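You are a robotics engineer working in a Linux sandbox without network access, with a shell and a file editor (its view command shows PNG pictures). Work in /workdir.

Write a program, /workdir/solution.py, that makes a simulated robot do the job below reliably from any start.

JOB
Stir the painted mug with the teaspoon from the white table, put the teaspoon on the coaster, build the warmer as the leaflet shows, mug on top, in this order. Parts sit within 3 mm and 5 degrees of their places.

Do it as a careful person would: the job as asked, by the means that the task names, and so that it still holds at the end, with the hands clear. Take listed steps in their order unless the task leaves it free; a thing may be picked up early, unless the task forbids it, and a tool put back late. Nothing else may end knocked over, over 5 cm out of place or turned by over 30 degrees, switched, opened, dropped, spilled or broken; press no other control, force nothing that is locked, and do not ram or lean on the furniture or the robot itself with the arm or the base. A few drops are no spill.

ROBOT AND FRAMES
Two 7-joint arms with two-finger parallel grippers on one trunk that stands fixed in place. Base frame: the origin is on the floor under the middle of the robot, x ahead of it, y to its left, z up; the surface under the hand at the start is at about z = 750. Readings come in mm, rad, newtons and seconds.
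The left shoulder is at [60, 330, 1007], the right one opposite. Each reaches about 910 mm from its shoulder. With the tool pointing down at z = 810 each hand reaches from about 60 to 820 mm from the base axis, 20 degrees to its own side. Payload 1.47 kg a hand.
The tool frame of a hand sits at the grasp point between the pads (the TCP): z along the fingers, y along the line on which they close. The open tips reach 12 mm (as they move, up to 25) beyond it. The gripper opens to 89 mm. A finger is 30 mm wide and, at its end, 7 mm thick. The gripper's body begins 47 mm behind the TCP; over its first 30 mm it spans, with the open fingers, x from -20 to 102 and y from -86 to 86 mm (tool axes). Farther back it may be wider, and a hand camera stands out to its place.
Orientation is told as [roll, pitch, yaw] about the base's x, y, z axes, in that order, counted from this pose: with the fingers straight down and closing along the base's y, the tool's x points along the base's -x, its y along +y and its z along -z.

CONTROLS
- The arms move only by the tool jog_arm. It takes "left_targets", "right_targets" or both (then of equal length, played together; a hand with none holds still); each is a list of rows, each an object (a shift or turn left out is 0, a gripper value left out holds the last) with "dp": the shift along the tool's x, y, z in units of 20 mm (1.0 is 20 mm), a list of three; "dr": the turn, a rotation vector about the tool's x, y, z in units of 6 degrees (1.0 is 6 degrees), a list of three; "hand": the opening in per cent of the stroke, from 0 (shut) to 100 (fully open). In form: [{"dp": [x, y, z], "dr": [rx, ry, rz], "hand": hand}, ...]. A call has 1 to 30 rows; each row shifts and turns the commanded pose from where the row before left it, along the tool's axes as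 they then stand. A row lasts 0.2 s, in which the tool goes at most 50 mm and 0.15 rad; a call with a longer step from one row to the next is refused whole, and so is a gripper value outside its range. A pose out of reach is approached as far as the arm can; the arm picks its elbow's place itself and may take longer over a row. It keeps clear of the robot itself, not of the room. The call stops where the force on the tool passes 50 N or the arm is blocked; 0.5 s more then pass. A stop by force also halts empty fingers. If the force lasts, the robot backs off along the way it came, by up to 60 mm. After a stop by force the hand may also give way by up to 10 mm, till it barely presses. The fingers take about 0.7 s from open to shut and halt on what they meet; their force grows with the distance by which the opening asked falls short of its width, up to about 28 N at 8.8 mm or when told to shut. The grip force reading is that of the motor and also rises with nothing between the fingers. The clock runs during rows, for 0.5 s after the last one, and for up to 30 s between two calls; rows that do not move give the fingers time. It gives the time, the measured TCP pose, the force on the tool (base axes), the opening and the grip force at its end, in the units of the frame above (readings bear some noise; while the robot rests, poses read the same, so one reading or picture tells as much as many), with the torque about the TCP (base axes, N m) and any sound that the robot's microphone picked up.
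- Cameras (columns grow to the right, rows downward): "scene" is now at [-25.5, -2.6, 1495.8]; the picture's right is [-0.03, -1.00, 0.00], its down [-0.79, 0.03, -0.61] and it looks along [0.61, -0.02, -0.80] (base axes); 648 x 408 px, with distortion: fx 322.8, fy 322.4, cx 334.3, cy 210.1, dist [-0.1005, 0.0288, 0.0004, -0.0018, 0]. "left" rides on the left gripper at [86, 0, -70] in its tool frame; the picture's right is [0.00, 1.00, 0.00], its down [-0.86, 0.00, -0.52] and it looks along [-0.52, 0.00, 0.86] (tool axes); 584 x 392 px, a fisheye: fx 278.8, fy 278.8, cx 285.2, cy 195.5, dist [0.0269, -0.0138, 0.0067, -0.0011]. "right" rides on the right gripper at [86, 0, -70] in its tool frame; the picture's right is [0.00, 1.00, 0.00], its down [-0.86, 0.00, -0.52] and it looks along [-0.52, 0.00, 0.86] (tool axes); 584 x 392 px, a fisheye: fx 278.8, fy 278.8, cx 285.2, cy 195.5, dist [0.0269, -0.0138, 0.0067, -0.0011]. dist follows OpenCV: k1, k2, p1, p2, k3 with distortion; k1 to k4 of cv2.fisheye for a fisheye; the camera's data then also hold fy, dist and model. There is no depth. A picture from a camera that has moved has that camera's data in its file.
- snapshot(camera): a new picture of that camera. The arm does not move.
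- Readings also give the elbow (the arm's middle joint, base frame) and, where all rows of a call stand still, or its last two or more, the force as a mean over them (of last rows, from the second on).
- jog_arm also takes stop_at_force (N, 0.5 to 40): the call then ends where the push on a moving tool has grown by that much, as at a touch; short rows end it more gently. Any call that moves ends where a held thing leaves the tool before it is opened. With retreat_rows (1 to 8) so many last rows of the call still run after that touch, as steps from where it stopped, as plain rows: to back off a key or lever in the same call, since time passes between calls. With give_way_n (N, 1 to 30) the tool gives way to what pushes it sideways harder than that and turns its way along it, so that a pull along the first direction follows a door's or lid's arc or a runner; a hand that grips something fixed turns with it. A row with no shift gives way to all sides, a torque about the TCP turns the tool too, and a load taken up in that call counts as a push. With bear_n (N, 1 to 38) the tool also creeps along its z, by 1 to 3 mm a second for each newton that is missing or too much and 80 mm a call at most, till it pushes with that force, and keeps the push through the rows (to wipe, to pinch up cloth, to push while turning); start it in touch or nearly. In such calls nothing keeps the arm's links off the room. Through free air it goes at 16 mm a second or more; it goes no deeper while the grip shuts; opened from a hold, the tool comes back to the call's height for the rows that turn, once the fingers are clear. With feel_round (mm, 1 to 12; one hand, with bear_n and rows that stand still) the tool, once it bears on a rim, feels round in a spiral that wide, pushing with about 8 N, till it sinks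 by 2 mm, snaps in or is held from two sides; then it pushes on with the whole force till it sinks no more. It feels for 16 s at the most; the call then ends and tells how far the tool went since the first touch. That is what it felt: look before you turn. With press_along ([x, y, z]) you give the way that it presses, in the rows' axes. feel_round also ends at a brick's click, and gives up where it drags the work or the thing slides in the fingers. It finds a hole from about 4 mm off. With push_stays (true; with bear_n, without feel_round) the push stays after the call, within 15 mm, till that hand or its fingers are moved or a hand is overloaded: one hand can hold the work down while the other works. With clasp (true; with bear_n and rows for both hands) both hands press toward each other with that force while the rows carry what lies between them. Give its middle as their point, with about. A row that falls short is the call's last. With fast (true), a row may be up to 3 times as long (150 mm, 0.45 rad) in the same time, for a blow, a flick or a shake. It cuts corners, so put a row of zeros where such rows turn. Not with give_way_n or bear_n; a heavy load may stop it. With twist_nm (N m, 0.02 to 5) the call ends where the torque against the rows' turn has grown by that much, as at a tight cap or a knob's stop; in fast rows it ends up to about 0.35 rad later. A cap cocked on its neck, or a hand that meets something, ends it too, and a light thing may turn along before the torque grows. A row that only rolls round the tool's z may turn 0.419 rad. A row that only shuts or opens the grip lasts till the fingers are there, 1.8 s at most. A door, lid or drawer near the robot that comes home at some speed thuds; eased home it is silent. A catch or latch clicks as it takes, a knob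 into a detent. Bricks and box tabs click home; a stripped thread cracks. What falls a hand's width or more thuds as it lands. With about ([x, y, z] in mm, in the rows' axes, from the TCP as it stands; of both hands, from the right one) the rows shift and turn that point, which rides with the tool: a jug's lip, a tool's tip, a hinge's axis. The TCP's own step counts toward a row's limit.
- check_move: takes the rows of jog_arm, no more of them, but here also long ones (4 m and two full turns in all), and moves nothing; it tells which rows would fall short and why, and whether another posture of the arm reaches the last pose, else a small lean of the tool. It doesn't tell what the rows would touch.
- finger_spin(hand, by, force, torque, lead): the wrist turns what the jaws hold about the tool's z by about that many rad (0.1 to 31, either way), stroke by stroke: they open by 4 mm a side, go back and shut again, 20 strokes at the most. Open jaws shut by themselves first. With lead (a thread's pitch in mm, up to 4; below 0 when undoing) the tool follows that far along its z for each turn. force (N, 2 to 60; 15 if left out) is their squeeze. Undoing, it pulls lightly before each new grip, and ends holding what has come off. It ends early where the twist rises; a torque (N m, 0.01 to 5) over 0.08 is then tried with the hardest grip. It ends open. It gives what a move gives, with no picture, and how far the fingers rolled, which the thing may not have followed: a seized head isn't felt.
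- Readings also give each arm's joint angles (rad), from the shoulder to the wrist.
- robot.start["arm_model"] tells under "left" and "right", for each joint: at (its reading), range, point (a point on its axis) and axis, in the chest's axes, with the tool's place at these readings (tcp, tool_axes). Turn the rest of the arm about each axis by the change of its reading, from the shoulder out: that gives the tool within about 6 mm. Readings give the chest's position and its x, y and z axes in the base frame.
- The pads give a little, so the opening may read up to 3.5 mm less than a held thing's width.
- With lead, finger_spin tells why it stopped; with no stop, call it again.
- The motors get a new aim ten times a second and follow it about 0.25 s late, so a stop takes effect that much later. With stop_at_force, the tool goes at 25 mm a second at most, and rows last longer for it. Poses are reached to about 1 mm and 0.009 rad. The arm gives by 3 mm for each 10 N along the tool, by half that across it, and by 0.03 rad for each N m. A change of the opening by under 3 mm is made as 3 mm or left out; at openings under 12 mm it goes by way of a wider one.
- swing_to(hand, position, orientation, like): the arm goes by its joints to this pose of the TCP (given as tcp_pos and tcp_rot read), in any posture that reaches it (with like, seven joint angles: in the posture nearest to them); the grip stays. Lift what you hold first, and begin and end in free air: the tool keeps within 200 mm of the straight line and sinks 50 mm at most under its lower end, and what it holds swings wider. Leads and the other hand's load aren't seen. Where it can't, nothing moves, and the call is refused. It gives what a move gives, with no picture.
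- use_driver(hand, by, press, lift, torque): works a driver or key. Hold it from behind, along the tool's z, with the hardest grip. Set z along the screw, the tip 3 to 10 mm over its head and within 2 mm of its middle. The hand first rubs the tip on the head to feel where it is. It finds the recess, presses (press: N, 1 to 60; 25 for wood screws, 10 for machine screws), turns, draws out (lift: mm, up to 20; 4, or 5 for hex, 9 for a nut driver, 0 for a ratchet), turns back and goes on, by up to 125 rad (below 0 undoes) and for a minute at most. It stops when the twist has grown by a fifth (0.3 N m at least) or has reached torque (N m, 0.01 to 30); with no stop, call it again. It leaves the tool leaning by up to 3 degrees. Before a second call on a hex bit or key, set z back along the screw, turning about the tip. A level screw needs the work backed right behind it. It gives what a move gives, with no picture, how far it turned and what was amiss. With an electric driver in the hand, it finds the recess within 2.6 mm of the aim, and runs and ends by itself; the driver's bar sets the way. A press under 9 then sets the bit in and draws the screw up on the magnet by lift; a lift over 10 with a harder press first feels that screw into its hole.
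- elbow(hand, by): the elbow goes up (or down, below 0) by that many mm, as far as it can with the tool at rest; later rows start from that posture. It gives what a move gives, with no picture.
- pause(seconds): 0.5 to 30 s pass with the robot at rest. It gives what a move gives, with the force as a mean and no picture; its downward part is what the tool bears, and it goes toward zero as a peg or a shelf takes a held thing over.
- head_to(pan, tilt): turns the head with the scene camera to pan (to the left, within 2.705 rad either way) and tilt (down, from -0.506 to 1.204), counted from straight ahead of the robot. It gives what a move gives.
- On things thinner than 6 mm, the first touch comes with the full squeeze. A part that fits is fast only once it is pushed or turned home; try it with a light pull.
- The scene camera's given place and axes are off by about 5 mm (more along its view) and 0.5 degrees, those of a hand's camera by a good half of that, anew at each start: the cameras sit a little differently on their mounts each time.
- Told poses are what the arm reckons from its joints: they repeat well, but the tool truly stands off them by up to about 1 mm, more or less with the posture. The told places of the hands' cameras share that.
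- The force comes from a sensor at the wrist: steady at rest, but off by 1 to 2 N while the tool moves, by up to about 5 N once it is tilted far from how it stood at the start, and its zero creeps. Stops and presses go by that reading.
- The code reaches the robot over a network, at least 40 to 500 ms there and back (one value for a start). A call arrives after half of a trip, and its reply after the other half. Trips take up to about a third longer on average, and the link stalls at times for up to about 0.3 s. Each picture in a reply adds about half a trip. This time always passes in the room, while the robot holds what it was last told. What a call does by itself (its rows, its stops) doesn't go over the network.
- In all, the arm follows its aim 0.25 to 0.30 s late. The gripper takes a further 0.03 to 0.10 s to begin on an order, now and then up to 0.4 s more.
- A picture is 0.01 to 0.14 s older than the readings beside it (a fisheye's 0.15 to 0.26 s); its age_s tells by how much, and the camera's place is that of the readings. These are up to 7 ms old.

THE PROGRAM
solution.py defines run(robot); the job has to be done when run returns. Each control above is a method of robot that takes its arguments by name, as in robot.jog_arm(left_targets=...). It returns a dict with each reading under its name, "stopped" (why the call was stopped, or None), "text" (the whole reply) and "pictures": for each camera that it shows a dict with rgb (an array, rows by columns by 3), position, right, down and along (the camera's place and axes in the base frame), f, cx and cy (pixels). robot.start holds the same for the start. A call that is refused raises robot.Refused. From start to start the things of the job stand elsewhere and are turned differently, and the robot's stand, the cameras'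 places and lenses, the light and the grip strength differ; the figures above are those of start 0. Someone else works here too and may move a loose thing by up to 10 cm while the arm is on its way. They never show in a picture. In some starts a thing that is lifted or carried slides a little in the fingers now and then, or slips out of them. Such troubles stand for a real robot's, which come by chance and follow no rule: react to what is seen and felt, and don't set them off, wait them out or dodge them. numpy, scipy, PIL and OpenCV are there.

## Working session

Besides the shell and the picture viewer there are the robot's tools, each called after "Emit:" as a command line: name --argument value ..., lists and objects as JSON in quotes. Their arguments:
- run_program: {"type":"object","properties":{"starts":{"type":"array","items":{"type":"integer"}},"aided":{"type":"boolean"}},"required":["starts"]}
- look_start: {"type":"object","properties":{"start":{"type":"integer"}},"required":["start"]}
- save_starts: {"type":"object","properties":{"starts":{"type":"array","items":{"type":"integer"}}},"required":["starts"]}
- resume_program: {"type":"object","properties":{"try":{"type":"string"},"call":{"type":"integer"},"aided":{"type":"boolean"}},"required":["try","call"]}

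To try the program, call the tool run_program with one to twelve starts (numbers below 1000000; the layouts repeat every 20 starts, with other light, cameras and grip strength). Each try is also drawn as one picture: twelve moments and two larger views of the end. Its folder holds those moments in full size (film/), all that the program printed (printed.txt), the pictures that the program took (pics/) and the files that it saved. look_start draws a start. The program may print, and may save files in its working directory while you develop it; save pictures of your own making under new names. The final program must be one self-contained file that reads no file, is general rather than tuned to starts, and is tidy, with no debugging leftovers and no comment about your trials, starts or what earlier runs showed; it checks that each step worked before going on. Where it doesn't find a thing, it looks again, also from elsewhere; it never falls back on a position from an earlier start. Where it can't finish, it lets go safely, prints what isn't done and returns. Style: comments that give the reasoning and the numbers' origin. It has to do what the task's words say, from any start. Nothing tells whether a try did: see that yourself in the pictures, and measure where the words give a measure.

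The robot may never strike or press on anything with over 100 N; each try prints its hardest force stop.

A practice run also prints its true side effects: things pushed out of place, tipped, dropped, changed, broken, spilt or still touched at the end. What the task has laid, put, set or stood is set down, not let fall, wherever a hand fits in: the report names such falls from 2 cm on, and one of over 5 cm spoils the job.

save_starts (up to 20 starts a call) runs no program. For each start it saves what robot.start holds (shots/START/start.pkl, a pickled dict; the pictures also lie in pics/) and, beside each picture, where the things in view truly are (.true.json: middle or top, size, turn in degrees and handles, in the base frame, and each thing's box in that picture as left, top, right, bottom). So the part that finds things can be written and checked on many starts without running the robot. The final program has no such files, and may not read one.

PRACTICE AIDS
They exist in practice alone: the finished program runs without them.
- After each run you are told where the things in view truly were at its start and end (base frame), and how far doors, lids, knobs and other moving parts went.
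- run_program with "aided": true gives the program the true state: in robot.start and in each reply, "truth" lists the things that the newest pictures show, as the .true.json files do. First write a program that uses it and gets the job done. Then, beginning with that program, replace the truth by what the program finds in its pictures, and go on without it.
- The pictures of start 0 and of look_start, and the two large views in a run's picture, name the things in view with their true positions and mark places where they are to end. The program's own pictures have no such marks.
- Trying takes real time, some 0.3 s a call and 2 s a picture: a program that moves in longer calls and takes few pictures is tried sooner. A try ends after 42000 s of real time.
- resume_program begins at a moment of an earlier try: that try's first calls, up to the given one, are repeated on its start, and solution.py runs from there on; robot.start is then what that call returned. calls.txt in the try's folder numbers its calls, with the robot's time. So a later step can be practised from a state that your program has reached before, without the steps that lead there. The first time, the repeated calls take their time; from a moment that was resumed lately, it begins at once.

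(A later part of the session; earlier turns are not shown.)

```bash
cd /workdir && cat src/1_geom.py src/2_things.py
```

```text
"""Stir the mug, lay the teaspoon on the coaster, build the mug warmer.

The leaflet's steps: (1) the base, (2) the tea light into its pocket, (3) four
legs, pins up, into its sockets, (4) the grate, tabs up, onto the pins, (5) the
mug onto the middle of the grate, its handle running the way the tabs run.

Things are found by colour in top views and then measured by fitting their
edges in the hand cameras' pictures. For every thing that is carried, the arm,
the grip and the final turn are chosen together, by reach and by clearance.
Lengths are in mm, angles in degrees, forces in N; poses are 4 x 4 matrices.
"""
import collections
import contextlib
import copy
import functools
import itertools

import cv2
import numpy as np
from scipy import ndimage
from scipy.interpolate import CubicSpline
from scipy.spatial import ConvexHull
from scipy.spatial.transform import Rotation

TABLE = 750.0
X, Y, Z = np.eye(3)
inv = np.linalg.inv
norm = np.linalg.norm


class Trouble(Exception):
    """A step went wrong; it may be tried again after a fresh look."""


# ------------------------------------------------------------------ geometry

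def frame(position=(0, 0, 0), axes=None):
    pose = np.eye(4)
    pose[:3, 3] = position
    if axes is not None:
        pose[:3, :3] = axes
    return pose


def shift(x=0.0, y=0.0, z=0.0):
    return frame((x, y, z))


def turn(axis, degrees):
    return frame(axes=Rotation.from_rotvec(axis * degrees, degrees=True).as_matrix())


def carry(pose, points):
    """Points of a frame, told in the frame above it (for one pose or many)."""
    return np.asarray(points, float) @ np.swapaxes(pose[..., :3, :3], -1, -2) + (
        pose[:3, 3] if pose.ndim == 2 else pose[..., None, :3, 3])


def wrap(degrees):
    return (degrees + 180) % 360 - 180


def bearing(vector):
    return np.degrees(np.arctan2(vector[1], vector[0]))


def unit(vectors):
    return vectors / (norm(vectors, axis=-1, keepdims=True) + 1e-9)


def dot(a, b):
    return np.sum(a * b, axis=-1)


def angle(a, b):
    return np.degrees(np.arccos(np.clip(dot(unit(a), unit(b)), -1, 1)))


def gap(a, b):
    """Distance and angle between two poses."""
    return (norm(a[:3, 3] - b[:3, 3]),
            np.degrees(Rotation.from_matrix(a[:3, :3].T @ b[:3, :3]).magnitude()))


def unlikeness(poses, pose):
    """One measure for both, for many poses: a degree counts like 3 mm."""
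    return norm((poses - pose) * (120, 120, 120, 1), axis=(1, 2))


def raised(pose, height):
    return shift(z=height) @ pose


def at_least(pose, points, height):
    """The pose, raised if need be until none of its points is under a height."""
    return raised(pose, max(0, height - carry(pose, points)[:, 2].min()))


def aim(heading, tilt):
    """The tool pointing down, its camera on the side `heading`; `tilt` swings
    the fingers to that side, which brings the camera on top."""
    return turn(Z, heading) @ turn(Y, -tilt) @ np.diag([1.0, -1.0, -1.0, 1.0])


def heading_of(pose):
    return bearing(pose[:3, 1]) + 90


def line(start, end, step=40.0, spin=7.5, long_way=False):
    """Poses after `start` up to `end`, within a row's limits (50 mm, 8.6 deg).
    Heading and tilt change apart, so that a level load stays level."""
    swing = wrap(heading_of(end) - heading_of(start))
    if long_way:
        swing -= np.copysign(360, swing)
    rest = Rotation.from_matrix((inv(start) @ turn(Z, -swing) @ end)[:3, :3]).as_rotvec(degrees=True)
    way = end[:3, 3] - start[:3, 3]
    count = max(1, int(np.ceil(max(norm(way) / step, (abs(swing) + norm(rest)) / spin) - 1e-6)))
    part = np.arange(1, count + 1)[:, None] / count
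    poses = np.tile(np.eye(4), (count, 1, 1))
    poses[:, :3, 3] = start[:3, 3] + part * way
    poses[:, :3, :3] = (Rotation.from_rotvec(part * swing * Z, degrees=True).as_matrix() @ start[:3, :3]
                        @ Rotation.from_rotvec(part * rest, degrees=True).as_matrix())
    return list(poses)


# -------------------------------------------------------------------- shapes

def corner(a, b):
    """Signed distance from a right-angled corner, given those from its sides."""
    return np.hypot(np.maximum(a, 0), np.maximum(b, 0)) + np.minimum(np.maximum(a, b), 0)


def spokes(count):
    around = np.arange(count) * 2 * np.pi / count
    return np.outer(np.cos(around), X) + np.outer(np.sin(around), Y)


class Box:
    """A block, given by its ranges along x, y and z."""

    def __init__(self, xs, ys, zs):
        ranges = np.array([xs, ys, zs], float)
        self.middle, self.half = ranges.mean(1), np.ptp(ranges, axis=1) / 2

    def girth(self, step):
        """Points round it at half its height, and the normals there."""
        points, normals = [], []
        for out, along in ((X, Y), (-X, Y), (Y, X), (-Y, X)):
            for part in np.linspace(-1, 1, int(2 * self.half @ along / step) + 2):
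                points.append(self.middle + (out + part * along) * self.half)
                normals.append(out)
        return np.array(points), np.array(normals)

    def skin(self, step):
        levels = np.linspace(-1, 1, int(2 * self.half[2] / step) + 2) * self.half[2]
        ring = np.vstack([self.girth(step)[0], self.middle])
        return np.unique(np.vstack([ring + level * Z for level in levels]), axis=0)

    def beside(self, own):
        return corner(abs(own[..., 0]) - self.half[0], abs(own[..., 1]) - self.half[1])

    def distance(self, points):
        own = points - self.middle
        return corner(self.beside(own), abs(own[..., 2]) - self.half[2])

    def blocks(self, starts, ways, margin):
        """Which of the straight ways lead through it."""
        own, half = starts - self.middle, self.half + margin
        ends = (np.array([-half, half])[:, None] - own) / (ways + 1e-9)
        enter, leave = np.maximum(ends.min(0).max(1), 0), np.minimum(ends.max(0).min(1), 1)
        nearest = np.clip(-dot(own[:, :2], ways[:, :2]) / (dot(ways[:, :2], ways[:, :2]) + 1e-9), enter, leave)
        return (enter < leave) & (self.beside(own + nearest[:, None] * ways) < margin + 0.01)


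class Disc(Box):
    """An upright cylinder."""

    def __init__(self, radius, zs, x=0.0, y=0.0):
        super().__init__((x - radius, x + radius), (y - radius, y + radius), zs)

    def girth(self, step):
        normals = spokes(max(12, int(2 * np.pi * self.half[0] / step)))
        return self.middle + self.half[0] * normals, normals

    def beside(self, own):
        return np.hypot(own[..., 0], own[..., 1]) - self.half[0]


class Cup(Disc):
    """A cylinder that is hollow down to the drink's surface."""

    def __init__(self, radius, height, level):
        super().__init__(radius, (0, height))
        self.hollow = Disc(radius - 3, (level, 3 * height))

    def distance(self, points):
        return np.maximum(super().distance(points), -self.hollow.distance(points))

    def blocks(self, starts, ways, margin):
        at_rim = starts + ways * (2 * self.half[2] - starts[:, 2:]) / (ways[:, 2:] + 1e-9)
        return super().blocks(starts, ways, margin) & (self.hollow.distance(np.array([starts, at_rim])) > 0).any(0)


# An edge is a function of the eye's place. It gives points on the edge and, for
# each, the way out of the shape, at right angles to the line of sight.

def outwards(points, tangents, normals, eye):
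    across = unit(np.cross(tangents, points - eye))
    return points, across * np.sign(dot(across, normals))[:, None]


def rim(shape, step=2.0):
    """The edge round a shape's top face."""
    points, normals = shape.girth(step)
    return lambda eye: outwards(points + shape.half * Z, np.cross(Z, normals), normals, eye)


def outline(shape, step=3.0, ends=(Z, -Z)):
    """The edges between a face that the eye sees and one that it doesn't."""
    ring, normals = shape.girth(step)
    edges = [(point + end * shape.half, normal, end) for point, normal in zip(ring, normals) for end in ends]
    if not isinstance(shape, Disc):
        edges += [(shape.middle + (a + b) * shape.half + level * Z, a, b) for a in (X, -X) for b in (Y, -Y)
                  for level in np.arange(step / 2 - shape.half[2], shape.half[2], step)]
    points, one, other = map(np.array, zip(*edges))

    def seen_from(eye):
        on = dot(one, eye - points) * dot(other, eye - points) < 0
        return outwards(points[on], np.cross(one, other)[on], (one + other)[on], eye)
    return seen_from


def silhouette(*shapes):
    """The outline of several shapes together, without what lies before or behind another."""
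    edges = [outline(shape) for shape in shapes]

    def seen_from(eye):
        points, out = map(np.vstack, zip(*(edge(eye) for edge in edges)))
        rays = points + out - eye
        free = ~np.any([shape.blocks(eye + 2 * rays, -2 * rays, 0) for shape in shapes], axis=0)
        return points[free], out[free]
    return seen_from


def tube(stations, step=2.0, flat=1.0):
    """Both sides of a rod through stations (x, y, z, radius); it is round, or flattened except along y."""
    stations, squash = np.array(stations, float), np.array([flat, 1, flat])
    run = np.append(0, np.cumsum(norm(np.diff(stations[:, :3], axis=0), axis=1)))
    rod = np.array([np.interp(np.arange(step / 2, run[-1], step), run, column) for column in stations.T]).T

    def seen_from(eye):
        across = np.cross(unit(np.gradient(rod[:, :3], axis=0)), unit(rod[:, :3] - eye))
        keep = np.diff(np.cumsum(norm(across, axis=1)).round(), prepend=0) > 0     # fewer where seen end on
        out = np.vstack([unit(across[keep]), -unit(across[keep])])
        both = np.tile(rod[keep], (2, 1))
        return both[:, :3] + both[:, 3:] * squash * unit(squash * out), out
    return seen_from


def loop(half, step=2.0):
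    """A smooth closed edge, given by points of its half with y >= 0, from +x to -x."""
    half = np.array(half, float)
    corners = np.vstack([half, half[-2::-1] * (1, -1, 1)])
    run = np.append(0, np.cumsum(norm(np.diff(corners, axis=0), axis=1)))
    curve, at = CubicSpline(run, corners, bc_type='periodic'), np.arange(0, run[-1], step)
    return lambda eye: outwards(curve(at), curve(at, 1), np.cross(curve(at, 1), Z), eye)


# -------------------------------------------------------------------- things
# Sizes were measured in rectified close-ups. A thing's frame has its origin in
# the middle of its underside, z up; x points to the spoon's bowl, to the mug's
# handle, along the grate's tabs, and on the board from the rack to the grate.

SOCKETS = [(43, 43), (43, -43), (-43, -43), (-43, 43)]      # also the grate's holes
VENTS = [(0, 0), (20, 0), (-20, 0), (0, 20), (0, -20)]
RACK_HOLES = [(-88, 6), (-88, 42), (-48, 6), (-48, 42)]
BASE_TOP, BASE_FLOOR = 18.0, 4.0    # the pocket and the sockets are equally deep
BOARD_TOP, RACK_TOP, RAIL_TOP = 8.0, 24.0, 16.0
LEG_SHOULDER, LEG_TOP = 62.0, 70.0
PLATE = 3.0                         # the grate's thickness
COASTER_TOP = 6.0
MUG_RIM, DRINK_LEVEL = 103.0, 75.0
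HANDLE = [(46, 0, 90.5, 6.1), (55, 0, 90.5, 6), (65.3, 0, 86.3, 5.9), (71, 0, 75.5, 5.9), (74, 0, 63, 5.6)]    # the mug's
BOWL = np.array([47.0, 0.0, 6.0])   # middle of the spoon's bowl, 23 mm behind its tip

SOLIDS = {
    'teaspoon': [Box((-70, 30), (-3.5, 3.5), (0, 12)), Disc(14, (0, 12), 44), Disc(11, (0, 12), 59)],
    'mug': [Cup(40.5, MUG_RIM, DRINK_LEVEL - 1), Box((38, 78), (-7, 7), (25, 97))],
    'coaster': [Disc(50, (0, COASTER_TOP))],
    'base': [Box((-56, 56), (-56, 56), (0, BASE_TOP))],
    'board': [Box((-105, 105), (-60, 60), (0, BOARD_TOP)), Box((-101, -35), (-8, 56), (BOARD_TOP, RACK_TOP))]
             + [Box((-5, 95), (y - 4, y + 4), (BOARD_TOP, RAIL_TOP)) for y in (25, -25)],
    'tea light': [Disc(19, (0, 21))],
    'leg': [Disc(6, (0, LEG_SHOULDER)), Disc(2.5, (LEG_SHOULDER, LEG_TOP))],
    'grate': [Box((-55, 55), (-55, 55), (0, PLATE))] + [Box((-30, 30), (52 * y, 55 * y), (0, 18)) for y in (1, -1)],
}
TALL = ('mug', 'leg', 'teaspoon')

# How the inside of an edge differs from its outside: weights for red, green and
# blue. Polished metal and through holes may differ in any way.
DARK, LIGHT, EITHER = (-0.3, -0.4, -0.3), (0.3, 0.4, 0.3), None
WARM, BLUE, BROWN, CREAM = (1, 0, -1), (-1, 0, 1), (0.3, -0.3, -1), (2.5, 1, -1.5)
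BLACK = (-0.9, -0.1, 0)     # against wood, it shows in the red

EDGES = {   # where they differ from the solids, it is by bevels
    'teaspoon': [(tube([(-68, 0, 1, 3.7), (-48, 0, 1.8, 3.9), (-20, 0, 7.5, 2.4), (10, 0, 12.5, 1.3), (24, 0, 11, 1.7)]),
                  EITHER),
                 (loop([(69.5, 0, 11), (63, 8.7, 11), (45, 13.8, 9.5), (31, 8.5, 10), (27, 0, 10)], 1), EITHER)],
    'mug': [(tube([(*(39.5 * spoke[:2]), 102, 1.4) for spoke in spokes(90)], 4), BLUE),
            (outline(Disc(39.2, (5.5, MUG_RIM)), 2, [-Z]), LIGHT),
            (tube(HANDLE, 1.5, 0.68), EITHER), (tube(HANDLE[2:], 1, 0.68), BLUE)],
    'coaster': [(outline(Disc(49.6, (1, 5))), WARM)],
    'base': [(outline(Box((-55.7, 55.7), (-55.7, 55.7), (1.8, BASE_TOP))), BROWN), (rim(Disc(20, (0, BASE_TOP)), 3), DARK)]
            + [(rim(Disc(6.15, (0, BASE_TOP), *socket), 1.2), DARK) for socket in SOCKETS],
    'board': [(outline(Box((-104.5, 104.5), (-58.5, 59.5), (0, 7)), 5), DARK), (outline(SOLIDS['board'][1], 2), WARM)],
    'tea light': [(rim(Disc(18.8, (0, 21)), 1.2), CREAM)],
    # A standing leg's foot counts only against something darker, or a socket's far rim would pass for it.
    'leg': [(tube([(0, 0, 1, 6), (0, 0, 61, 6)], 3), EITHER), (tube([(0, 0, 62, 2.5), (0, 0, 69, 2.5)], 1), EITHER),
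            (outline(Disc(6, (0.7, 61.5)), 0.7, [Z]), EITHER), (outline(Disc(6, (0.7, 61.5)), 0.7, [-Z]), LIGHT),
            (outline(Disc(2.5, (62, 69.3)), 0.7), EITHER)],
    'tipped leg': [(tube([(0, 0, 1, 6), (0, 0, 61, 6)], 3), EITHER), (outline(Disc(6, (0.3, 61.7)), 1.5), EITHER),
                   (tube([(0, 0, 63, 2.3), (0, 0, 69, 2)], 0.5), EITHER), (outline(Disc(2, (62, 69.5)), 0.5, [Z]), EITHER)],
    'grate': [(silhouette(Box((-54.6, 54.6), (-54.6, 54.6), (0, PLATE)),
                          *[Box((-29.6, 29.6), (52.4 * y, 54.6 * y), (0, 18)) for y in (1, -1)]), BLACK)]
             + [(rim(Disc(3.9, (0, PLATE / 2), *hole)), EITHER) for hole in SOCKETS]
             + [(rim(Disc(4.5, (0, PLATE / 2), *hole)), EITHER) for hole in VENTS],
}


class Thing:
    """A thing and where it is believed to be. It rides along with its parent:
    the board or base it sits in, or the hand that holds it. Until it has been
    seen it is kept under the floor, out of everything's way."""

    def __init__(self, kind, pose=shift(z=-1000), parent=None, solids=None, edges=None):
        self.kind, self.local, self.parent = kind, pose, parent
        self.solids, self.usual_edges = solids or SOLIDS.get(kind), edges or EDGES.get(kind)
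        self.lost = False       # then its pose only tells where to begin the search
        self.settled = False    # seen to sit in its place, so its height and tilt are known

    @property
    def pose(self):
        return self.local if self.parent is None else self.parent.pose @ self.local

    @pose.setter
    def pose(self, pose):
        self.local = pose if self.parent is None else inv(self.parent.pose) @ pose

    @property
    def place(self):
        return self.pose[:3, 3]

    @property
    def top(self):
        return carry(self.pose, self.skin)[:, 2].max()

    @property
    def state(self):
        """Its kind, and whether it is far from the way that it usually stands or lies."""
        tipped = self.kind in ('leg', 'teaspoon') and abs(self.pose[2, 2]) < 0.7
        return f'tipped {self.kind}' if tipped else self.kind

    @property
    def edges(self):
        return EDGES.get(self.state, self.usual_edges)

    def skin(self):
        """Points on its surface, in its own frame."""
        return np.vstack([solid.skin(20) for solid in self.solids])

    def ride_on(self, parent):
        pose = self.pose
        self.parent = parent
        self.pose = pose

    def lose(self):
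        self.ride_on(None)
        self.lost, self.settled = True, False

    def settle(self, seat):
        """Keep the measured shift and turn, but take height and tilt from its seat."""
        self.local = shift(*self.local[:2, 3], seat[2, 3]) @ turn(Z, bearing(self.local[:3, 0]))
        self.settled = True

    def has_left(self, pose):
        """Whether it is farther from a pose than measuring errs."""
        return np.greater(gap(pose, self.pose), (6, 8) if self.state == self.kind else (15, 20)).any()

    def distance(self, points):
        """How far points of the base frame are from it (below 0: inside)."""
        own = carry(inv(self.pose), points)
        return np.min([solid.distance(own) for solid in self.solids], axis=0)

    def hides(self, points, eye, margin):
        own = carry(inv(self.pose), np.vstack([eye, points]))
        return np.any([solid.blocks(own[1:], own[0] - own[1:], margin) for solid in self.solids], axis=0)


def ground(points, things):
    """The height of what lies under each point: the table, or something flat on it."""
    height = np.full(points.shape[:-1], TABLE)
    for thing in things:
        if thing.kind not in TALL:
            own = carry(inv(thing.pose), points)
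            for solid in thing.solids:
                top = thing.place[2] + solid.middle[2] + solid.half[2]
                height = np.maximum(height, top * (solid.beside(own - solid.middle) < -1))
    return height


def at_rest(thing, pose, things):
    """How a thing comes to lie from a pose: as low as it can, if need be across an edge."""
    middle = frame(carry(pose, thing.skin.mean(0)))
    tilts = np.array([(x, y, 0) for x in range(-24, 25, 6) for y in range(-24, 25, 6) if np.hypot(x, y) < 26])
    poses = middle @ np.array([turn(tilt, 1) for tilt in tilts]) @ inv(middle) @ pose
    skins = carry(poses, np.vstack([solid.skin(6) for solid in thing.solids]))
    lifts = (ground(skins, [other for other in things if other is not thing]) - skins[..., 2]).max(1)
    best = np.argmin(lifts + norm(tilts, axis=1) / 30)
    return raised(poses[best], lifts[best])


# ---------------------------------------------------------------------- hand

STROKE = 89.0


def tip_reach(opening):
    """How far the tips stand beyond the TCP (felt against the table)."""
    return np.interp(opening, [0, 25, 40, 60, 81, 89], [25, 25.2, 24.4, 21.7, 15.5, 12.7])


def fingers(opening):
    half, tip = opening / 2, tip_reach(opening)
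    return [Box((-15, 15), (side * half, side * (half + thick)), (tip - 50, tip - short))
            for thick, short in ((7, 0), (14, 15)) for side in (1, -1)]


def finger_edges(opening):
    """The edges of the open fingers that their own camera sees against the table."""
    runs = [((15, 7.6, -14), (15, 7.6, -3.5), Y), ((15, 2.5, -2), (15, 6, -2), Z),            # the finger's end
            ((11, 0, -2.1), (-11, 0, -2.1), -Y), ((-14.1, 0, -6), (-14.1, 0, -32), -Y)]         # its pad
    one = np.array([(point + (0, opening / 2, tip_reach(opening)), np.subtract(b, a), out)
                    for a, b, out in runs for point in np.linspace(a, b, 12)])
    return lambda eye: outwards(*np.vstack([one, one * (1, -1, 1)]).swapaxes(0, 1), eye)


def knuckles(opening):
    """The links from the fingers to the gripper's body, and that body's front."""
    half, root = opening / 2, tip_reach(opening) - 36
    return [Box((-15, 15), (side * inner, side * outer), (-62, reach)) for side in (1, -1)
            for inner, outer, reach in ((half + 5, half + 24, root), (half + 15, 53 + 0.36 * opening, root - 14))
            ] + [Box((-34, 34), (-50, 50), (-150, -75)), Box((-21, 21), (-50, 50), (-75, -47))]


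@functools.lru_cache
def finger_points(opening):
    return np.vstack([part.skin(13) for part in fingers(opening)])


@functools.lru_cache
def body_points(opening):
    """The hand behind its fingers, as measured in the other hand's pictures."""
    back, camera = Box((-56, -36), (-25, 25), (-118, -72)), Box((78, 108), (-13, 13), (-92, -62))
    return np.vstack([part.skin(35) for part in knuckles(opening) + [back, camera, Disc(48, (-280, -180))]])
```

```bash
cd /workdir && cat src/3_vision.py
```

```text
# -------------------------------------------------------------------- seeing

class Sight:
    """What a hand's camera can see with the tool at some pose."""

    def __init__(self, arm, tool):
        self.arm, self.tool, self.lens = arm, tool, arm.lens
        self.told = tool @ arm.camera
        self.screens = [Thing('hand', tool, solids=fingers(arm.width) + knuckles(arm.width))]
        self.load = arm.load
        if arm.load is not None:
            self.screens.append(Thing(arm.load.kind, tool @ arm.load.local))

    @property
    def pose(self):
        return self.told @ self.arm.mount_error

    def project(self, points):
        """Pixels (column, row) of points, by OpenCV's fisheye model."""
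        own, lens = carry(inv(self.pose), points), self.lens
        off_axis = np.hypot(own[..., 0], own[..., 1]) + 1e-9
        theta = np.minimum(np.arctan2(off_axis, own[..., 2]), 1.5)
        radius = theta * np.polyval([*lens['dist'][::-1], 1], theta ** 2)
        return own[..., :2] * (radius / off_axis)[..., None] * (lens['f'], lens['fy']) + (lens['cx'], lens['cy'])

    def sees(self, points, things=(), owner=None):
        """Which points are in the picture (it is black from 61 degrees off the
        axis on), and not behind the hand, its load or the things."""
        eye, pixels = self.pose[:3, 3], self.project(points)
        seen = ((pixels > 3) & (pixels + 4 < self.lens['rgb'].shape[1::-1])).all(1)
        seen &= angle(points - eye, self.pose[:3, 2]) < 59
        screens = self.screens[:1] if owner is self.load else self.screens
        for thing in screens + [thing for thing in things if thing not in (owner, self.load)]:
            seen &= ~thing.hides(points, eye, 1.0)
        return seen

    def edges(self, thing, things=()):
        """The visible points of a thing's edges, with their ways out, their colour
        weights (0 for either contrast), and the share of all points they make."""
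        eye = carry(inv(thing.pose), self.pose[:3, 3])
        parts = [edge(eye) for edge, _ in thing.edges]
        own, out = (np.vstack(column) for column in zip(*parts))
        weights = np.repeat([contrast or (0, 0, 0) for _, contrast in thing.edges], [len(p) for p, _ in parts], axis=0)
        points = carry(thing.pose, own)
        seen = self.sees(points, things, thing)
        return points[seen], out[seen] @ thing.pose[:3, :3].T, weights[seen], seen.mean()

    def share(self, thing, things):
        return self.edges(thing, things)[3]


class View(Sight):
    """A picture. Its colours are told as parts of the white table's colour, which
    takes out the light and the camera's colour cast."""

    def __init__(self, arm, picture):
        super().__init__(arm, arm.pose)
        self.told = camera_pose(picture)
        rgb = cv2.GaussianBlur(picture['rgb'].astype(np.float32), (0, 0), 0.7)
        few = rgb[::4, ::4].reshape(-1, 3)
        low, high = np.percentile(few[:, 1], [55, 85])      # the table fills most of a picture
        self.rgb = rgb / np.median(few[(few[:, 1] >= low) & (few[:, 1] <= high)], axis=0)

    def colours(self, pixels):
        return cv2.remap(self.rgb, pixels.astype(np.float32), None, cv2.INTER_CUBIC, borderMode=cv2.BORDER_REPLICATE)

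    def evidence(self, thing, things, offsets):
        """For each visible edge point: its place, its way out in pixels per mm, and
        how strong an edge of the right kind lies at each offset along that way."""
        points, out, weights, _ = self.edges(thing, things)
        if not len(points):
            return points, out, np.zeros((0, len(offsets)))
        size = norm(points - self.pose[:3, 3], axis=1)[:, None] / self.lens['f']
        pixels = self.project(points[:, None] + offsets[:, None] * (size * out)[:, None])
        colours, along = self.colours(pixels), unit(pixels[:, -1:] - pixels[:, :1])[..., ::-1] * (1, -1)
        light = ndimage.maximum_filter1d(colours.mean(2), 15, axis=1) + 0.2

        def contrast(change):
            any_way = np.maximum(abs(change @ DARK), abs(change @ WARM) * 0.8)
            return np.where(weights.any(1, keepdims=True), -dot(change, weights[:, None]), any_way)

        askew = abs(contrast(self.colours(pixels + along) - self.colours(pixels - along))) / 2
        strength = (contrast(np.gradient(colours, offsets, axis=1)) - askew) / light
        return points, out / size, np.maximum(strength, 0) / FAINT_EDGE


FAINT_EDGE = 0.02       # change of brightness per pixel; about twice what grain makes


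def camera_pose(picture):
    axes = np.transpose([picture['right'], picture['down'], picture['along']])
    return frame(picture['position'], Rotation.from_matrix(axes).as_matrix())


def fit(thing, views, things, spread, pivot=None):
    """Move a thing until its edges lie on those in the pictures.

    `spread` tells how far off it may be along and about the axes of `pivot` (by
    default its own frame). Returns how well the edges are borne out, 0 to 1."""
    start, spread = thing.pose, np.array(spread, float)
    pivot = start if pivot is None else pivot
    moved = np.zeros(6)     # in units of the spread
    for first in (True, False, False):
        offsets = np.arange(-40, 40.1, 1.0) if first else np.arange(-6, 6.1, 0.5)
        points, out, strength = map(np.vstack, zip(*(view.evidence(thing, things, offsets) for view in views)))
        if len(points) < 12:
            return 0.0
        out = out @ pivot[:3, :3]
        lever = np.hstack([out, np.radians(np.cross(carry(inv(pivot), points), out))]) * spread
        step = np.zeros(6)
        if first:
            # Many moves are tried at once, lest the nearest edge is taken for the right one.
            trials = np.random.default_rng(0).normal(size=(1500, 6)) * np.linspace(0, 1.6, 1500)[:, None]
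            near = ndimage.gaussian_filter1d(ndimage.maximum_filter1d(strength / (1 + strength), 3), 1)
            at = np.clip(np.rint(trials @ lever.T + 40).astype(int), 0, 80)
            step = trials[np.argmax(near[np.arange(len(near)), at].mean(1) - 0.003 * dot(trials, trials))]
        for blur in np.linspace(2.5 if first else 1.5, 1, 8):
            now = lever @ step
            pull = strength ** 3 * np.exp(-0.5 * ((offsets - now[:, None]) / blur) ** 2) + 1e-12
            miss = pull @ offsets / pull.sum(1) - now
            trust = pull.max(1) / (1 + pull.max(1)) / (1 + (miss / blur) ** 4)
            weighted = 0.2 * lever.T * trust    # neighbouring points err alike
            step = step + np.linalg.solve(weighted @ lever + np.eye(6), weighted @ miss - moved - step)
        moved += step
        change = moved * spread
        thing.pose = pivot @ frame(change[:3]) @ turn(change[3:], 1) @ inv(pivot) @ start
    return trust.mean()


def ramp(value, low, high):
    return np.clip((value - low) / (high - low), 0, 1)


def warmth(rgb):
    return np.log((rgb[..., 0] + 0.03) / (rgb[..., 2] + 0.03))


# How much each pixel looks like a material, 0 to 1. Against the table, wood and
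# cork have a warmth of about 0.7, wax of 0.12 and the mug's rim of -0.7.

def wood(rgb):
    return ramp(warmth(rgb), 0.15, 0.4)


def wax(rgb):
    return ramp(warmth(rgb), 0.02, 0.1) * ramp(warmth(rgb), 0.35, 0.22) * ramp(rgb[..., 1], 0.5, 0.65)


def blue(rgb):
    return ramp(warmth(rgb), -0.05, -0.35)


def dark(rgb):
    return ramp(rgb[..., 0], 0.7, 0.5) * (1 - wood(rgb) / 2)


def black(rgb):
    return ramp(rgb[..., 0], 0.5, 0.3) * (1 - wood(rgb))


def steel(rgb):
    """Polished steel mirrors the room, so it is lighter or darker than what it lies on."""
    grey = np.clip(120 * rgb[..., 1], 0, 255).astype(np.uint8)
    ground = cv2.medianBlur(grey, 41).astype(np.float32) + 1
    return np.maximum(ramp(abs(grey / ground - 1), 0.04, 0.2), dark(rgb))


# How each kind is searched for: the spot and the material that stand out; the turns
# that give different footprints, and those that only its edges tell apart; how far
# off a first guess may be; the least score of a true fit; and how it lies.
Look = collections.namedtuple('Look', 'spot material turns twins spread least lying', defaults=[np.eye(4)])
LOOKS = {
    'base': Look(14 * Z, wood, range(-42, 48, 6), [0], (3, 3, 1, 0, 0, 4), 0.55),
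    'coaster': Look(4 * Z, wood, [0], [0], (3, 3, 1, 0, 0, 0), 0.7),
    'board': Look(10 * Z, dark, range(0, 180, 5), [0, 180], (3, 3, 1, 0, 0, 3), 0.5),
    'grate': Look(PLATE * Z, black, range(0, 90, 6), [0, 90], (3, 3, 3, 3, 3, 3), 0.45),
    'mug': Look(102 * Z, blue, [0], range(0, 360, 15), (3, 3, 1, 0, 0, 5), 0.38),
    'tea light': Look(21 * Z, wax, [0], [0], (3, 3, 3, 10, 10, 0), 0.6),
    'teaspoon': Look(7 * Z, steel, range(0, 360, 4), [0, 180], (3, 3, 1, 0, 1, 4), 0.45),
    'leg': Look(50 * Z, None, [], [], (1.5, 1.5, 0.7, 0.3, 0.3, 0), 0.45),
    'tipped leg': Look(31 * Z, None, [], [], (4, 2, 2, 0, 3, 3), 0.43, turn(Y, 90)),
    'tipped teaspoon': Look(-45 * X + 2 * Z, None, [], [], (3, 3, 3, 6, 6, 10), 0.45, turn(Y, 90)),
}
CELL = 2.0


def grid(rows, columns):
    return np.moveaxis(np.mgrid[:rows, :columns, :1], 0, -1)[:, :, 0]


def top_view(views, screens, below, look, low, high):
    """The material's likeness between two corners, at its height over the table and
    the things `below`, as a mean of all views that see a spot; near views count most."""
    counts = np.ceil(np.subtract(high, low) / (5 * CELL)).astype(int)
    spots = np.append(low, TABLE) + 5 * CELL * (grid(*counts) + (0.4, 0.4, 0))
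    spots[..., 2] = ground(spots, below) + look.spot[2]

    def finer(coarse):
        return cv2.resize(coarse.astype(np.float32), None, fx=5, fy=5)

    total, weights = 0.0, 1e-4
    for view in views:
        seen = finer(view.sees(spots.reshape(-1, 3), screens).reshape(counts)) > 0.99
        weight = seen * finer((300 / norm(spots - view.pose[:3, 3], axis=2)) ** 4)
        total += weight * cv2.remap(look.material(view.rgb), finer(view.project(spots)), None, cv2.INTER_LINEAR)
        weights += weight
    return total / weights


def peaks(match, least):
    """The cells that match best within 20 mm round them, the very best first."""
    return sorted(map(tuple, np.argwhere((match == ndimage.maximum_filter(match, 21)) & (match > least))), key=lambda cell: -match[cell])


def likely_poses(thing, views, things, low, high):
    """The few places where a top view best matches the thing's footprint: a list of (likelihood, pose)."""
    look, others = LOOKS[thing.kind], [other for other in things if other is not thing]
    below = others if thing.kind in HOLDS else []    # only what is carried comes onto other things
    top = top_view(views, [other for other in others if other.kind == 'mug'], below, look, low, high)
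    size = int((norm(thing.skin[:, :2], axis=1).max() + 24) / CELL)
    spots = CELL * (grid(2 * size + 1, 2 * size + 1) - (size, size, 0))
    matches, fringes = [], []
    for degrees in look.turns:
        if thing.kind == 'mug':
            outside = abs(norm(spots, axis=2) - 39.5) - 1.5     # only its rim is blue
        else:
            outside = Thing(thing.kind, turn(Z, degrees)).distance(spots + 2.5 * Z)
        matches.append(sum(cv2.filter2D(image, -1, part / part.sum(), borderType=cv2.BORDER_CONSTANT)
                           for image, part in ((top, outside < 0), (1 - top, abs(outside - 6.5) < 3.5))) - 1)
        fringes.append(np.argwhere(abs(outside - 20) < 2) - size)
    best, which = np.max(matches, axis=0), np.argmax(matches, axis=0)
    found = []
    for i, j in peaks(best, max(0.2, 0.6 * best.max())):
        # A thing ends at its footprint; a shadow or an edge that looks like it runs on.
        runs_on = ndimage.map_coordinates(top, (fringes[which[i, j]] + (i, j)).T, order=0, cval=1).max()
        found.append((best[i, j] - runs_on / 2,
                      shift(*(low + CELL * np.array([i, j])), TABLE) @ turn(Z, look.turns[which[i, j]])))
    found = [(likelihood, at_rest(thing, pose, below)) for likelihood, pose in sorted(found, key=lambda one: -one[0])[:4]]
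    return [(likelihood, pose @ turn(Z, twin)) for likelihood, pose in found for twin in look.twins]


def streaks(view, things):
    """Four pictures in one: how clear the fine lines are that no known thing accounts for; that
    times the cosine and the sine of twice their angle; and where the view is free."""
    grey = np.log(view.rgb.mean(2) + 0.2)
    down, right = np.gradient(grey - cv2.GaussianBlur(grey, (0, 0), 2))     # without soft shadows
    square = right ** 2 + down ** 2
    lines = np.dstack([square, down ** 2 - right ** 2, -2 * right * down]) / (square + FAINT_EDGE ** 2 / 3)[..., None]
    free = (ndimage.minimum_filter(view.rgb[..., 1], 9) > 0.02).astype(np.float32)
    for thing in things:
        for pixel in view.project(view.edges(thing, things)[0]).round().astype(int):
            cv2.circle(free, pixel, 1, 0, -1)
    for thing in view.screens + [thing for thing in things if thing.kind in TALL]:
        for solid in thing.solids:
            cv2.fillConvexPoly(free, cv2.convexHull(view.project(carry(thing.pose, solid.skin(10))).astype(np.int32)), 0)
    free = ndimage.minimum_filter(free, 7)[..., None]
    return cv2.GaussianBlur(np.dstack([lines * free, free]), (0, 0), 1.5)


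def likely_legs(thing, views, things, low, high, beyond):
    """Where a leg may lie or stand. It mirrors what is round it, but it is streaked lengthwise."""
    others = [other for other in things if other is not thing]
    spots = np.append(low, TABLE) + CELL * grid(*np.ceil(np.subtract(high, low) / CELL).astype(int))
    spots[..., 2] = ground(spots, others)
    pictures = [streaks(view, others) for view in views]

    def lines(height, way=None):
        """For each view and spot: how clear the lines along a way (or any) are, and how free the view."""
        for view, picture in zip(views, pictures):
            pixels = view.project(spots + height * Z)
            clear, cosine, sine, free = cv2.split(cv2.remap(picture, pixels.astype(np.float32), None, cv2.INTER_LINEAR))
            if way is not None:
                twice = 2 * np.angle((view.project(spots + height * Z + way) - pixels) @ (1, 1j))
                clear = cosine * np.cos(twice) + sine * np.sin(twice)
            yield np.dstack([clear, free])

    def mean(total, part):
        clear, free = cv2.split(cv2.filter2D(total, -1, part / part.sum()))
        return clear / (free + 0.7)

    def best_of(matches, stances):
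        best, which = np.max(matches, axis=0) * (beyond(spots) < -3), np.argmax(matches, axis=0)
        return [(best[i, j], frame(spots[i, j]) @ stances[which[i, j]]) for i, j in peaks(best, 0.18)[:3]]

    # Of a standing leg, the top shows best.
    offsets = CELL * (grid(61, 61) - (30, 30, 0))
    radius, top = norm(offsets, axis=2), sum(lines(LEG_SHOULDER))
    body = sum(sum(lines(height, Z)) for height in range(15, 60, 10)) / 5
    found = best_of([0.6 * (mean(top, radius < 6) - mean(top, abs(radius - 13) < 3) + mean(body, radius < 7))], [np.eye(4)])
    # Lines that run on past a lying leg's ends, or beside it, belong to something else.
    matches, headings = [], [turn(Z, heading) for heading in range(0, 180, 10)]
    for heading in headings:
        along, across, _ = cv2.split(abs(carry(inv(heading), offsets)))
        body = sum(lines(7, heading[:3, 0]))
        matches.append(mean(body, (along < 32) & (across < 7)) - mean(body, (abs(along - 48) < 8) & (across < 7)).clip(0)
                       - mean(body, (along < 32) & (abs(across - 17) < 5)).clip(0))
    return found + [(likelihood, at_rest(thing, pose @ turn(Z, twin) @ turn(Y, 90) @ shift(z=-LEG_TOP / 2), things))
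                    for likelihood, pose in best_of(matches, headings) for twin in (0, 180)]


def measure(thing, views, things, known=True):
    """Fit a thing. One picture tells its height and tilt badly, so these stay close to what is known."""
    look = LOOKS[thing.state]
    if thing.kind not in HOLDS:     # it never leaves the table
        thing.pose = raised(thing.pose, TABLE - thing.place[2])
    doubt = (3, 3, 0, 0, 0, 5) if thing.settled else (3, 3, 1, 2, 2, 5)
    spread = np.minimum(look.spread, doubt) if known else look.spread
    return fit(thing, views, things, spread, thing.pose @ frame(look.spot, look.lying[:3, :3].T))


def locate(thing, views, things, guesses=()):
    """Fit a thing where it was and from each guess (likelihood, pose); keep the best, if any is good."""
    was, found = thing.pose, []
    for likelihood, guess in [(0.0 if thing.lost else 1.0, was), *guesses]:
        thing.pose = guess
        score, look = measure(thing, views, things, guess is was), LOOKS[thing.state]
        rivals = [other for other in things if other is not thing and thing.kind == 'leg']  # their edges may pass for it
        if score > look.least and all(other.distance(carry(thing.pose, look.spot)) > 2 for other in rivals):
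            # Hidden edges count as much as wrong ones, which score about 0.25.
            seen = max(view.share(thing, things) for view in views)
            found.append(((score - 0.25) * seen + likelihood / 2, thing.pose))
    thing.pose = max(found, key=lambda pair: pair[0])[1] if found else was
    return bool(found)


def fit_load(view, spread, slip=np.eye(4)):
    """Fit the thing in the hand, supposing a slip. That and the spread are told along and about
    the level way ahead, the line on which the fingers close, and the vertical, at the pads."""
    thing, was = view.load, view.load.pose
    pads = frame(carry(view.tool, 12 * Z)) @ turn(Z, heading_of(view.tool))
    thing.pose = pads @ slip @ inv(pads) @ was
    score = fit(thing, [view], [], spread, pads)
    fitted, thing.pose = thing.pose, was
    return score, fitted


# What is carried may slide down in the fingers; what is pushed against something swings between them.
SLIDES = [shift(z=-down) for down in (-3, *range(3, 24, 2))]
SWINGS = [turn(Y, way * degrees) for degrees in range(2, 25, 2) for way in (1, -1)]


def check_grip(view, slips):
    """See whether the load has slipped in one of these ways. The spoon and the
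    tea light show that too badly, and are out of the fingers before it matters."""
    if view.load is not None and view.load.state in ('leg', 'grate', 'mug'):
        fits = [fit_load(view, (0.4, 0.3, 0.7, 0.6, 0.8, 0.2), slip) for slip in [np.eye(4)] + slips]
        (unslipped, nearest), (score, pose) = fits[0], max(fits, key=lambda pair: pair[0])
        if score > max(unslipped + 0.08, 0.5) or score > 0.8 and gap(nearest, view.load.pose)[0] > 2.5:
            view.load.pose = pose


def is_even(view, mug):
    """Whether the drink has one colour. The patch of powder is warmer than the rest by 0.5
    at first and by 0.07 when it is nearly gone; grain makes 0.02."""
    spots = carry(mug.pose, np.vstack([radius * spokes(3 * radius) for radius in range(1, 28, 2)]) + DRINK_LEVEL * Z)
    seen = view.sees(spots, [mug])
    shades = warmth(view.colours(view.project(spots)[None])[0])[seen]
    return seen.mean() > 0.5 and np.percentile(shades, 98) - np.median(shades) < 0.045
```

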